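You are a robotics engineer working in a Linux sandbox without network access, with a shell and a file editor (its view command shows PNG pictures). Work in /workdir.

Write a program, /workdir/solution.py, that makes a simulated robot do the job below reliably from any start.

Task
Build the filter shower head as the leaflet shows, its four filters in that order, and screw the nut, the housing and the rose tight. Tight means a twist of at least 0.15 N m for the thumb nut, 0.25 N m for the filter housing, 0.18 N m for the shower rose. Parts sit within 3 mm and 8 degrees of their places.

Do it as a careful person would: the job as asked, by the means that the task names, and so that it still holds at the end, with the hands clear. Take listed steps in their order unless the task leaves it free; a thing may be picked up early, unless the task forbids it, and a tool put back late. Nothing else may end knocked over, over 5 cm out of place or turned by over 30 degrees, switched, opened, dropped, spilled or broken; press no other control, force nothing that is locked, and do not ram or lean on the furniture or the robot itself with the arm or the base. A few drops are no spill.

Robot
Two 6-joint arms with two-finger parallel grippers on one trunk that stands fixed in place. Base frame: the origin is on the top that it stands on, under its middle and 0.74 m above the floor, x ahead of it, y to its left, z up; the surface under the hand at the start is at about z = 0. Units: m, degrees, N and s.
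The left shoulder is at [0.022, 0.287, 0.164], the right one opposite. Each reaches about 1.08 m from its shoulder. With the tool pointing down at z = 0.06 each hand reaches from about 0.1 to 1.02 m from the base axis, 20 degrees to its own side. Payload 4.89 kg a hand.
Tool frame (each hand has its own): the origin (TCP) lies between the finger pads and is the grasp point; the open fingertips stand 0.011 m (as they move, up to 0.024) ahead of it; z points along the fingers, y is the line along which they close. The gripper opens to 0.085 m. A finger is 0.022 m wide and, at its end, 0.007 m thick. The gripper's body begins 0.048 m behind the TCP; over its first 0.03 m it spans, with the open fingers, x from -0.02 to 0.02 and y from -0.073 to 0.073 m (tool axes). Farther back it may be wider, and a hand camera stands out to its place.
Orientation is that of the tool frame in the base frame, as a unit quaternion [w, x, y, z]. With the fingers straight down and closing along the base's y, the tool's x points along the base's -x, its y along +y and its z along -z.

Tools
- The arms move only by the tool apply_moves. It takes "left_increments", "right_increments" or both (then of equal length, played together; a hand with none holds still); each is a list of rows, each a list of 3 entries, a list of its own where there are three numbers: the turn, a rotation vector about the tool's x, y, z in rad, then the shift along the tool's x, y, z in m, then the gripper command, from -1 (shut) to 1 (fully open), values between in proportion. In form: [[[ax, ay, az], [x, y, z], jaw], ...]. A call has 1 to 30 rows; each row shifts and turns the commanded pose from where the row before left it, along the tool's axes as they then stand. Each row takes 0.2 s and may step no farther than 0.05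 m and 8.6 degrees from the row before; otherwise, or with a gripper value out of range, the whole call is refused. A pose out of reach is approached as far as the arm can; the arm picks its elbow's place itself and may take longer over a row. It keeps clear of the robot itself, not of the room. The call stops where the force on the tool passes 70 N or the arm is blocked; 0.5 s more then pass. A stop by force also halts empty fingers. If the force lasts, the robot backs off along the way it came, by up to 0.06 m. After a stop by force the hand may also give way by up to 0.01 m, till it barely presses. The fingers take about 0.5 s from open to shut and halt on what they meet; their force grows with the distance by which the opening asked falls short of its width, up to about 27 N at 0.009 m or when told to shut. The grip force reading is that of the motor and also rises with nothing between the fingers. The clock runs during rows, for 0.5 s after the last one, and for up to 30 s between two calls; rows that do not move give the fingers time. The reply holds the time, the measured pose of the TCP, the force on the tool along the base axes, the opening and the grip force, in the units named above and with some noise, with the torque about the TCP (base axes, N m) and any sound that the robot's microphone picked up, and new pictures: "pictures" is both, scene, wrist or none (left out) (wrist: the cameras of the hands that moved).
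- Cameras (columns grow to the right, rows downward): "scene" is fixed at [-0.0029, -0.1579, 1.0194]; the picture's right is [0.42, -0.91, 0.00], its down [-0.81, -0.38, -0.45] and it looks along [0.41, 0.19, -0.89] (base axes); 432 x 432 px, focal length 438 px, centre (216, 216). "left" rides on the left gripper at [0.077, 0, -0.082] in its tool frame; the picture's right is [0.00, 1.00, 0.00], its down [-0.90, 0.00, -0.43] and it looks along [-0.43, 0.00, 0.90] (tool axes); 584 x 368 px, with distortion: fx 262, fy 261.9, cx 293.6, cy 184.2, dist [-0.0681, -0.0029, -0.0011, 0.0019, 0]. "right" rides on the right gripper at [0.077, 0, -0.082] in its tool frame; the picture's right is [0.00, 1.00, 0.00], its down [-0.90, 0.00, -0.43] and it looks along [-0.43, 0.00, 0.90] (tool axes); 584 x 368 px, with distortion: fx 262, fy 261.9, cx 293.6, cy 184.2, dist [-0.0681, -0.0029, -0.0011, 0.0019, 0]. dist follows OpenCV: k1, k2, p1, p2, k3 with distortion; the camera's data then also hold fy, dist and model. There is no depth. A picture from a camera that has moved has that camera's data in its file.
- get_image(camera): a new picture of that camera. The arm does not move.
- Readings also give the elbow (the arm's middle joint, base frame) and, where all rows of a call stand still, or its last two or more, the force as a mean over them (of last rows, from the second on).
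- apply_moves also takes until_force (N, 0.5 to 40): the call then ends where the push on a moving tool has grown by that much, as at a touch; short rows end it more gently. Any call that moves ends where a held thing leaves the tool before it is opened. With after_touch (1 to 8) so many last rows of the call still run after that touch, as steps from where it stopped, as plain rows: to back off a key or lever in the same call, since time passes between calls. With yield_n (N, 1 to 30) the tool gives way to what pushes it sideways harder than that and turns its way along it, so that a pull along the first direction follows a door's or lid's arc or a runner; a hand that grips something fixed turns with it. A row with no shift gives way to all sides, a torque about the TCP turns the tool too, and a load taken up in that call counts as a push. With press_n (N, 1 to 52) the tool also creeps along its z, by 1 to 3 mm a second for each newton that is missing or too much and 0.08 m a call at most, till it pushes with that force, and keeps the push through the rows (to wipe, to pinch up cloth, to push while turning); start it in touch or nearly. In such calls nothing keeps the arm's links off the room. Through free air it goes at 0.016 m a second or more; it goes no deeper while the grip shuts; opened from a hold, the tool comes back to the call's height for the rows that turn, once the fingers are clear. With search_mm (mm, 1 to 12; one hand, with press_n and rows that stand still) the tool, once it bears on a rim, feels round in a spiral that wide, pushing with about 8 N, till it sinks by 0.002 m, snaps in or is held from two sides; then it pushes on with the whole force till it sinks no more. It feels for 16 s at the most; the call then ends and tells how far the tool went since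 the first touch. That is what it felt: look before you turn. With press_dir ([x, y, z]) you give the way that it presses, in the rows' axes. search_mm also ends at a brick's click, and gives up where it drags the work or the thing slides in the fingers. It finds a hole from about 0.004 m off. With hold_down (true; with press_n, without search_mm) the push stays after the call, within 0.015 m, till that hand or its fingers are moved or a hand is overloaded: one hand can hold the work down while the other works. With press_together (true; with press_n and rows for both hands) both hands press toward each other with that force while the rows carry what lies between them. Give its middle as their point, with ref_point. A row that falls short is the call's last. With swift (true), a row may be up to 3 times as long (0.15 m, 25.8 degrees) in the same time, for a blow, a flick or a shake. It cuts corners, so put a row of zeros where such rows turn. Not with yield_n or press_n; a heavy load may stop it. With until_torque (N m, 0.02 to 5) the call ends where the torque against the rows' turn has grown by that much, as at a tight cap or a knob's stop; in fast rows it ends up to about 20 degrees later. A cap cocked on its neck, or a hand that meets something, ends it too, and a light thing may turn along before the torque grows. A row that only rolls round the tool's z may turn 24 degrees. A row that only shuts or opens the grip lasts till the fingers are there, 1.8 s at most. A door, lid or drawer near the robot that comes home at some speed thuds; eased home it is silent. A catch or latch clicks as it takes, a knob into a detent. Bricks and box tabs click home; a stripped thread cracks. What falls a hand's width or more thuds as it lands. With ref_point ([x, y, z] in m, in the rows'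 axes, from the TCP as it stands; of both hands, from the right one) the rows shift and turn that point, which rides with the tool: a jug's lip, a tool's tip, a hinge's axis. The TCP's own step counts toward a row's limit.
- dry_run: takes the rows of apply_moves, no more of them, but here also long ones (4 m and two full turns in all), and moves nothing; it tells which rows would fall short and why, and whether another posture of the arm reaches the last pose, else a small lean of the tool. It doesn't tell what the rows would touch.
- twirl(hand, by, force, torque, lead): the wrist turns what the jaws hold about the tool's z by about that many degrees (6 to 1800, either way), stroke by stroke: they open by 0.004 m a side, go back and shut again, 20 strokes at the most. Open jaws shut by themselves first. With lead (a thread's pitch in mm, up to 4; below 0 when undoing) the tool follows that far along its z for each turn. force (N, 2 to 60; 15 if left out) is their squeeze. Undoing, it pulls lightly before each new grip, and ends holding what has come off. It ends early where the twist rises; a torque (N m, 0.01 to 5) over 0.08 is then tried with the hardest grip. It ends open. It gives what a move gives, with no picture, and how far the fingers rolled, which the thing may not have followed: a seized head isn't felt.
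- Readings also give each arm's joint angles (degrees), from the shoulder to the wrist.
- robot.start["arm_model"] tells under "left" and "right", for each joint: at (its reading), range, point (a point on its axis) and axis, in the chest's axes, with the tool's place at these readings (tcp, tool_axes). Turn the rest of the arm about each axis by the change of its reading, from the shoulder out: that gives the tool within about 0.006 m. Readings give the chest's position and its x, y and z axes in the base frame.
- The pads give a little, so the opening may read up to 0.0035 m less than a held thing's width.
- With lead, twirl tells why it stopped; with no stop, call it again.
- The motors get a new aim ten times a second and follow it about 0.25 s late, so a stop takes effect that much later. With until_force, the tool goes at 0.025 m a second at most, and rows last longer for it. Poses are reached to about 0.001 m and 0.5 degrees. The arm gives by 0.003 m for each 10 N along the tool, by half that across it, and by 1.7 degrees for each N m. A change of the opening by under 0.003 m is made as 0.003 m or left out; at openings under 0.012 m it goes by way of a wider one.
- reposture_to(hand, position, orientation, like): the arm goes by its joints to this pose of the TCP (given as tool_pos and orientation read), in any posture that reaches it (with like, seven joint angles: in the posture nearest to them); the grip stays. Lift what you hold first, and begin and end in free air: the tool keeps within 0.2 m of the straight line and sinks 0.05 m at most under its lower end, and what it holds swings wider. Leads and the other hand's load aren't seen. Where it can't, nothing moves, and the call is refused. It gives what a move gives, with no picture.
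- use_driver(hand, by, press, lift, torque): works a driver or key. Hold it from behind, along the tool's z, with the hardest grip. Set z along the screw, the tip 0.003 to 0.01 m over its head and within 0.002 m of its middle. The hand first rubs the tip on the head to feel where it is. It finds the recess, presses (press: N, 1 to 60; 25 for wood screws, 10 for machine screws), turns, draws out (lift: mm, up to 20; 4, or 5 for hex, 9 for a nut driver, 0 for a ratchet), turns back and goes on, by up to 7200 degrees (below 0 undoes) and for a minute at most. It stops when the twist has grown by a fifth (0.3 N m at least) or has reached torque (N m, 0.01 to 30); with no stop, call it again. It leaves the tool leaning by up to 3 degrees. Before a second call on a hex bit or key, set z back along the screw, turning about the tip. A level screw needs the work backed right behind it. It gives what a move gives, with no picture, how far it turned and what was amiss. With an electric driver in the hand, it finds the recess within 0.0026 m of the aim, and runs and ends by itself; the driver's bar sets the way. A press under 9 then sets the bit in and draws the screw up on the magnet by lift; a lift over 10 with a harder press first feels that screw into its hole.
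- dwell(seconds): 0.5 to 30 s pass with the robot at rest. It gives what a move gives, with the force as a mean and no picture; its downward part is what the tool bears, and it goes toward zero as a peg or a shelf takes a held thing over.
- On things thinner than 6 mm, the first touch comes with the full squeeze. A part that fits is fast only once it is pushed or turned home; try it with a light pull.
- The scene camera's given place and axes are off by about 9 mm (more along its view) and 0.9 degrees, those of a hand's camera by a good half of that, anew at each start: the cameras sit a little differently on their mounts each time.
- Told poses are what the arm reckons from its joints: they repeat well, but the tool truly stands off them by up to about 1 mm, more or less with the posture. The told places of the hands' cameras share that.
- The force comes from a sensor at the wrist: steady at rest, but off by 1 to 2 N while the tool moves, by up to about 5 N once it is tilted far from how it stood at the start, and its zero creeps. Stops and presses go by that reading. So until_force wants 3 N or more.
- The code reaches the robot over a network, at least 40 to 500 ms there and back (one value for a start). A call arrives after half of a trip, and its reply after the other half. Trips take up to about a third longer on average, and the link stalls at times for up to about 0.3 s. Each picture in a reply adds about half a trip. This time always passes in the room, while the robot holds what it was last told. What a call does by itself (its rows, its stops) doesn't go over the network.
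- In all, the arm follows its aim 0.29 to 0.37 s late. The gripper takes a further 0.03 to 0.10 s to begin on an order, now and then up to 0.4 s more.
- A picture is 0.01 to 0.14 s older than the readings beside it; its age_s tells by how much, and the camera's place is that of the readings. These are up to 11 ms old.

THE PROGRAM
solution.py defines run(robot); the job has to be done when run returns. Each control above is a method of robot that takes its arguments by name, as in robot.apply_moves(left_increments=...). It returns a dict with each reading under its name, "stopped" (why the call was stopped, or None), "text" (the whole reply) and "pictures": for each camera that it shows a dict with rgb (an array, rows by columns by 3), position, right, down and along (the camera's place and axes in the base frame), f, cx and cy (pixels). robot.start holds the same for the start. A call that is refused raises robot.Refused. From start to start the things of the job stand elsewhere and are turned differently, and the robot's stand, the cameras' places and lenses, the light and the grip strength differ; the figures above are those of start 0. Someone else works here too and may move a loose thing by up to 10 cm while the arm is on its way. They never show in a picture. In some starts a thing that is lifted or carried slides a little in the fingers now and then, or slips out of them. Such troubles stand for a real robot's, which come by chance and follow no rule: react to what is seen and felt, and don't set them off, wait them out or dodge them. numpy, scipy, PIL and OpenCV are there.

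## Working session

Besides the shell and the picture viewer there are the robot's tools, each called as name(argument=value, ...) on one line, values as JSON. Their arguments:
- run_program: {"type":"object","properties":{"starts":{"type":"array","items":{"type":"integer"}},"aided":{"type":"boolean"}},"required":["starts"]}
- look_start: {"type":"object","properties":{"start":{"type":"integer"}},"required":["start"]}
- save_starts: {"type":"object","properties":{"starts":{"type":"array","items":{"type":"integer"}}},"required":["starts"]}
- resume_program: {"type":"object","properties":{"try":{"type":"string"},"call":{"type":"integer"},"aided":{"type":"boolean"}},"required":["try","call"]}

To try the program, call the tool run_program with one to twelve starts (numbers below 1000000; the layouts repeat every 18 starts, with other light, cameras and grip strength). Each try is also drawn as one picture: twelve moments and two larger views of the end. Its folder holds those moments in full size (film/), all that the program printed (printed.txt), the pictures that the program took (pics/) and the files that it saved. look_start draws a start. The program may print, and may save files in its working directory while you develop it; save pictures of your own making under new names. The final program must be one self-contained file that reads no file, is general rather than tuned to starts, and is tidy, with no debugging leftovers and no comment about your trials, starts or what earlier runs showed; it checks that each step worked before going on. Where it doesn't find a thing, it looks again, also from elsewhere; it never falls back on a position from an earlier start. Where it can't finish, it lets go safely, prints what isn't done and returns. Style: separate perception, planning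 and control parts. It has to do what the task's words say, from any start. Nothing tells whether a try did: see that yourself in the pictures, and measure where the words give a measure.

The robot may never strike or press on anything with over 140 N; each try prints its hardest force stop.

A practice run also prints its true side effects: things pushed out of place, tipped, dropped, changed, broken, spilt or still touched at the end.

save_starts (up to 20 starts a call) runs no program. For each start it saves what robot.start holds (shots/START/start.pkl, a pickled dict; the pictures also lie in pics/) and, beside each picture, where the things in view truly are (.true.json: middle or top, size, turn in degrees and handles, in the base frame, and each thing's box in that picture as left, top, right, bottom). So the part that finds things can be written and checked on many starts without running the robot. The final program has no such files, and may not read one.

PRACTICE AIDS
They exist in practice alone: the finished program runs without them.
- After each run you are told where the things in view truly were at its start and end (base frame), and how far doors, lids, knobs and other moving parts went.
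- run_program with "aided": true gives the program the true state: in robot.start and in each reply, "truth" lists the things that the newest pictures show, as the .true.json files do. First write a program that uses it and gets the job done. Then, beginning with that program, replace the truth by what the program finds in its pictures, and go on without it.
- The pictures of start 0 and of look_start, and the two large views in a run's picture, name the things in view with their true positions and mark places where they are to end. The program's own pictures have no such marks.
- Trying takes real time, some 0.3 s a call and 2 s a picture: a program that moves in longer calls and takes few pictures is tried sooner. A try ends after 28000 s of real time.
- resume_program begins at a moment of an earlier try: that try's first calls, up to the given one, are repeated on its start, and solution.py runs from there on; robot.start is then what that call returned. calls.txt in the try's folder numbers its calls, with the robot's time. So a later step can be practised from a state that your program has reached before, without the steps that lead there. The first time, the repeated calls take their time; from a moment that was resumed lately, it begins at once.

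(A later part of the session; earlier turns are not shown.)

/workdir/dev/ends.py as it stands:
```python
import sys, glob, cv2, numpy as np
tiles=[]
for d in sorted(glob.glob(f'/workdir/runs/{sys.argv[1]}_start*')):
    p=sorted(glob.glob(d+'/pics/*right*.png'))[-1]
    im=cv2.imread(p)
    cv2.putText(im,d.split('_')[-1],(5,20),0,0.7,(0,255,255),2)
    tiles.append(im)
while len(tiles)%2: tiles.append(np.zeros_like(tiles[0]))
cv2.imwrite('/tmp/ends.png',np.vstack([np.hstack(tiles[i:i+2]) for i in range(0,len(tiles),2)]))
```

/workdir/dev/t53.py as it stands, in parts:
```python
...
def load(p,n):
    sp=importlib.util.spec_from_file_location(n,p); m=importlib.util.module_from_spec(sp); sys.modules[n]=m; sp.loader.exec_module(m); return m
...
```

```bash
cd /workdir && md5sum solution.py runs/05[23]_*/solution.py | awk '{print $1}' | sort | uniq -c; grep -H -v -E "tightened|is built" runs/05[23]_*/printed.txt; for k in "thumb nut" "filter housing" "shower rose"; do echo -n "$k: "; grep -h "The $k was" runs/05[23]_*/printed.txt | awk '{print $(NF-2)}' | sort -n | tr '\n' ' '; echo; done; python3 dev/ends.py 053; python3 - <<'EOF'
import glob,cv2,json,numpy as np
tiles=[]
for d in sorted(glob.glob('/workdir/runs/05[23]_start*')):
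    side=[]
    for p in sorted(glob.glob(d+'/pics/*right.png')):
        j=json.load(open(p[:-3]+'json')); a=np.array(j['along'])
        if abs(np.degrees(np.arctan2(a[1],a[0]))+65)<3 and abs(a[2]+.9)<.02 and j['position'][2]>.22: side.append(p)
    im=cv2.imread(side[-6])[90:330,200:390]; im=cv2.resize(im,None,fx=1.5,fy=1.5,interpolation=cv2.INTER_CUBIC)
    cv2.putText(im,d[-4:],(5,20),0,0.7,(0,255,255),2); tiles.append(im)
cv2.imwrite('/tmp/nuts.png',np.vstack([np.hstack(tiles[i:i+4]) for i in range(0,12,4)]))
EOF
```

```text
     13 a2dea3875f95ccf012ace1fcb03eae91
runs/052_start1015/printed.txt:zinc filter: the fingers did not close on it
thumb nut: 0.26 0.29 0.29 0.31 0.31 0.32 0.34 0.34 0.35 0.35 0.37 0.38 
filter housing: 0.47 0.51 0.53 0.54 0.55 0.57 0.59 0.60 0.63 0.77 0.78 0.84 
shower rose: 0.41 0.42 0.42 0.42 0.43 0.43 0.44 0.44 0.44 0.45 0.46 0.48 
```

View /tmp/ends.png

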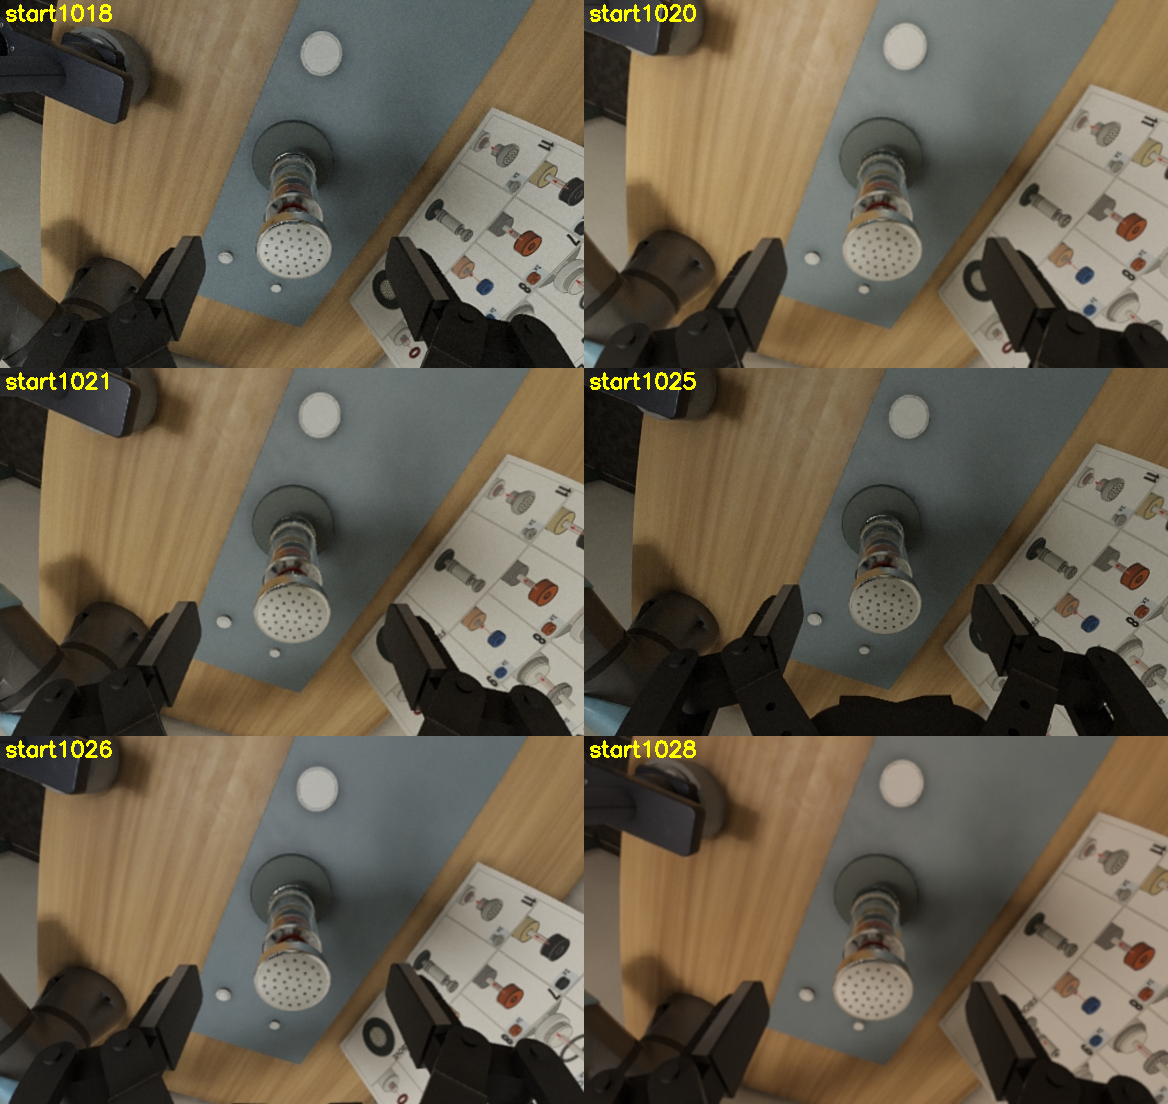

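View /tmp/nuts.png

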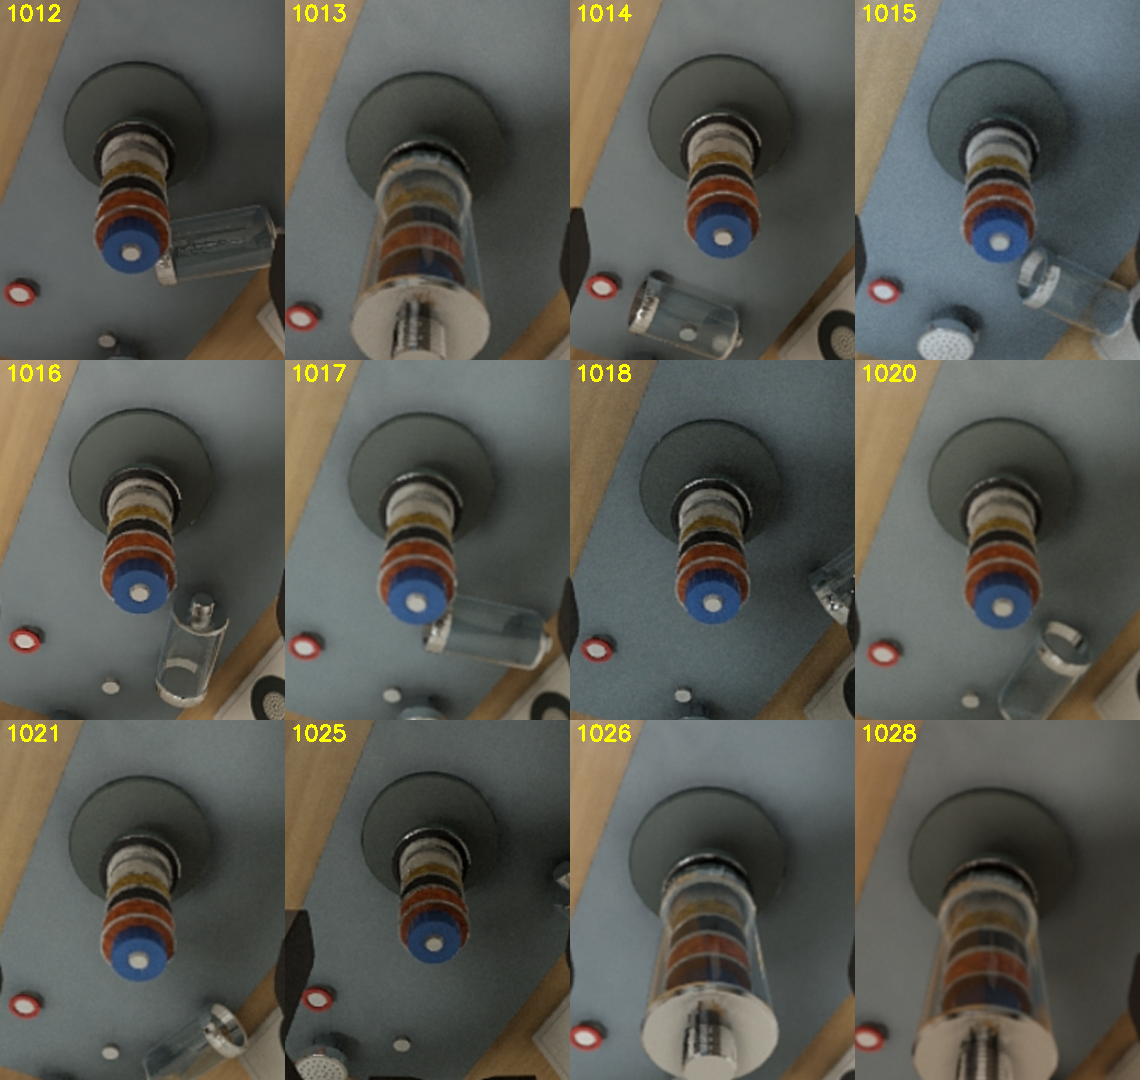

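```bash
cd /workdir && python3 - <<'EOF'
import glob,cv2,json,numpy as np
rows=[]
for d in ['runs/052_start1013','runs/053_start1026','runs/053_start1028']:
    side=[]
    for p in sorted(glob.glob(d+'/pics/*right.png')):
        j=json.load(open(p[:-3]+'json')); a=np.array(j['along'])
        if abs(np.degrees(np.arctan2(a[1],a[0]))+65)<3 and abs(a[2]+.9)<.02 and j['position'][2]>.22: side.append(p)
    t=[]
    for p in side[-6:]:
        im=cv2.imread(p)[130:360,220:370]; im=cv2.resize(im,None,fx=1.5,fy=1.5,interpolation=cv2.INTER_CUBIC)
        cv2.putText(im,d[-4:]+' '+p[-13:-10],(5,20),0,0.7,(0,255,255),2); t.append(im)
    rows.append(np.hstack(t))
cv2.imwrite('/tmp/extra.png',np.vstack(rows))
EOF
grep -n -i -E "open\(|pickle|truth|trial|debug|TODO|\.json|start [0-9]" solution.py; grep -n "^import\|^from" solution.py; python3 -m pyflakes solution.py 2>&1 | head -3
```

```text
7:from copy import copy
8:from dataclasses import dataclass, field, replace
9:from functools import cached_property, lru_cache
10:from itertools import product
12:import cv2
13:import numpy as np
14:from scipy.optimize import least_squares
python3.13: No module named pyflakes
```

View /tmp/extra.png

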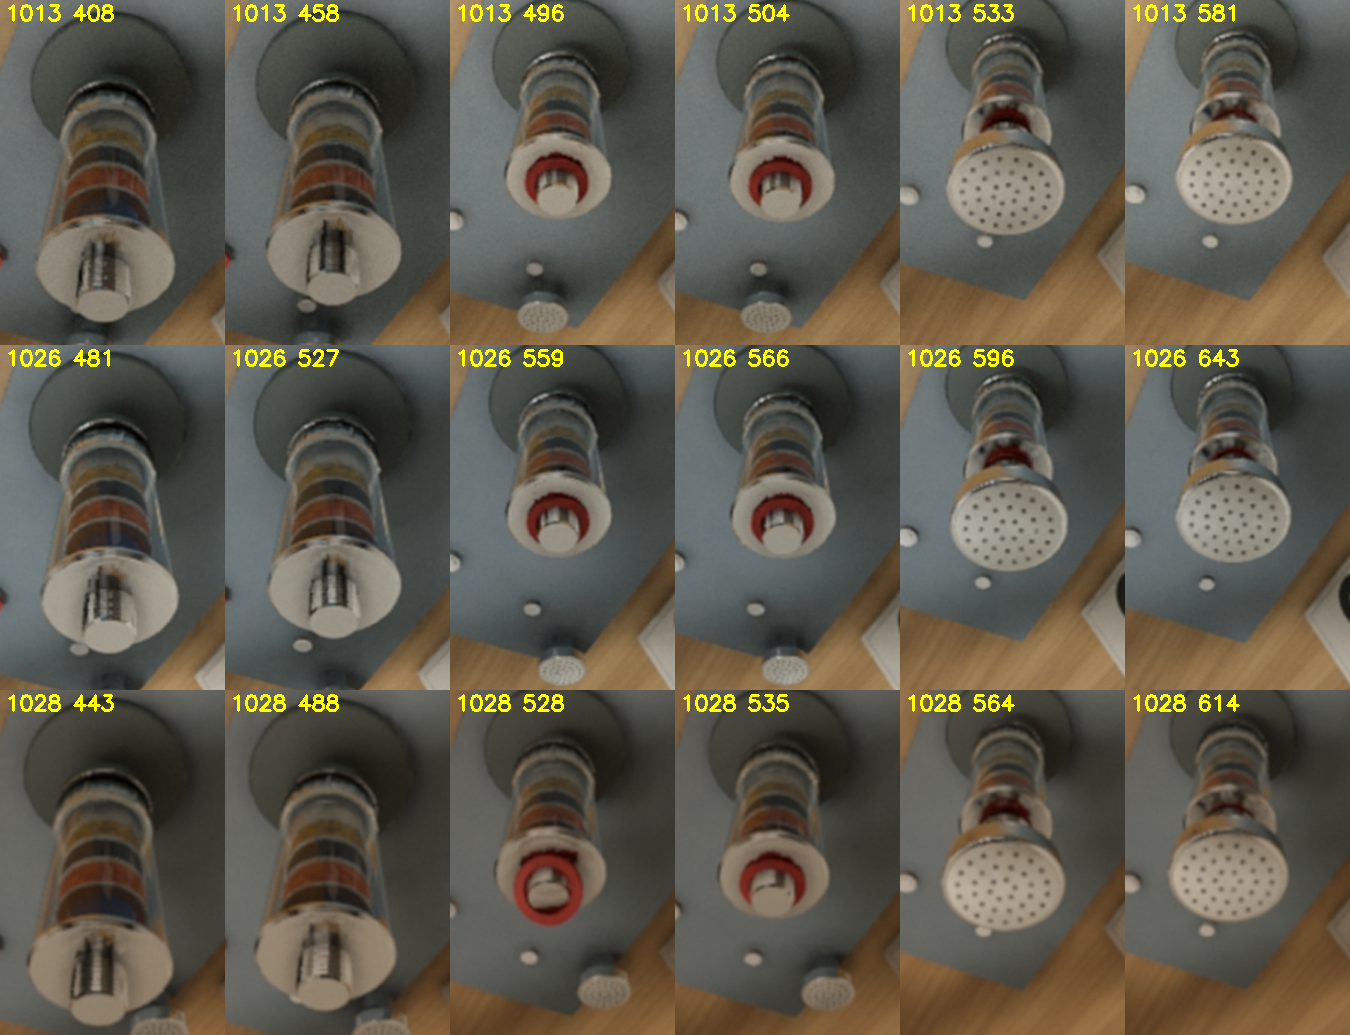

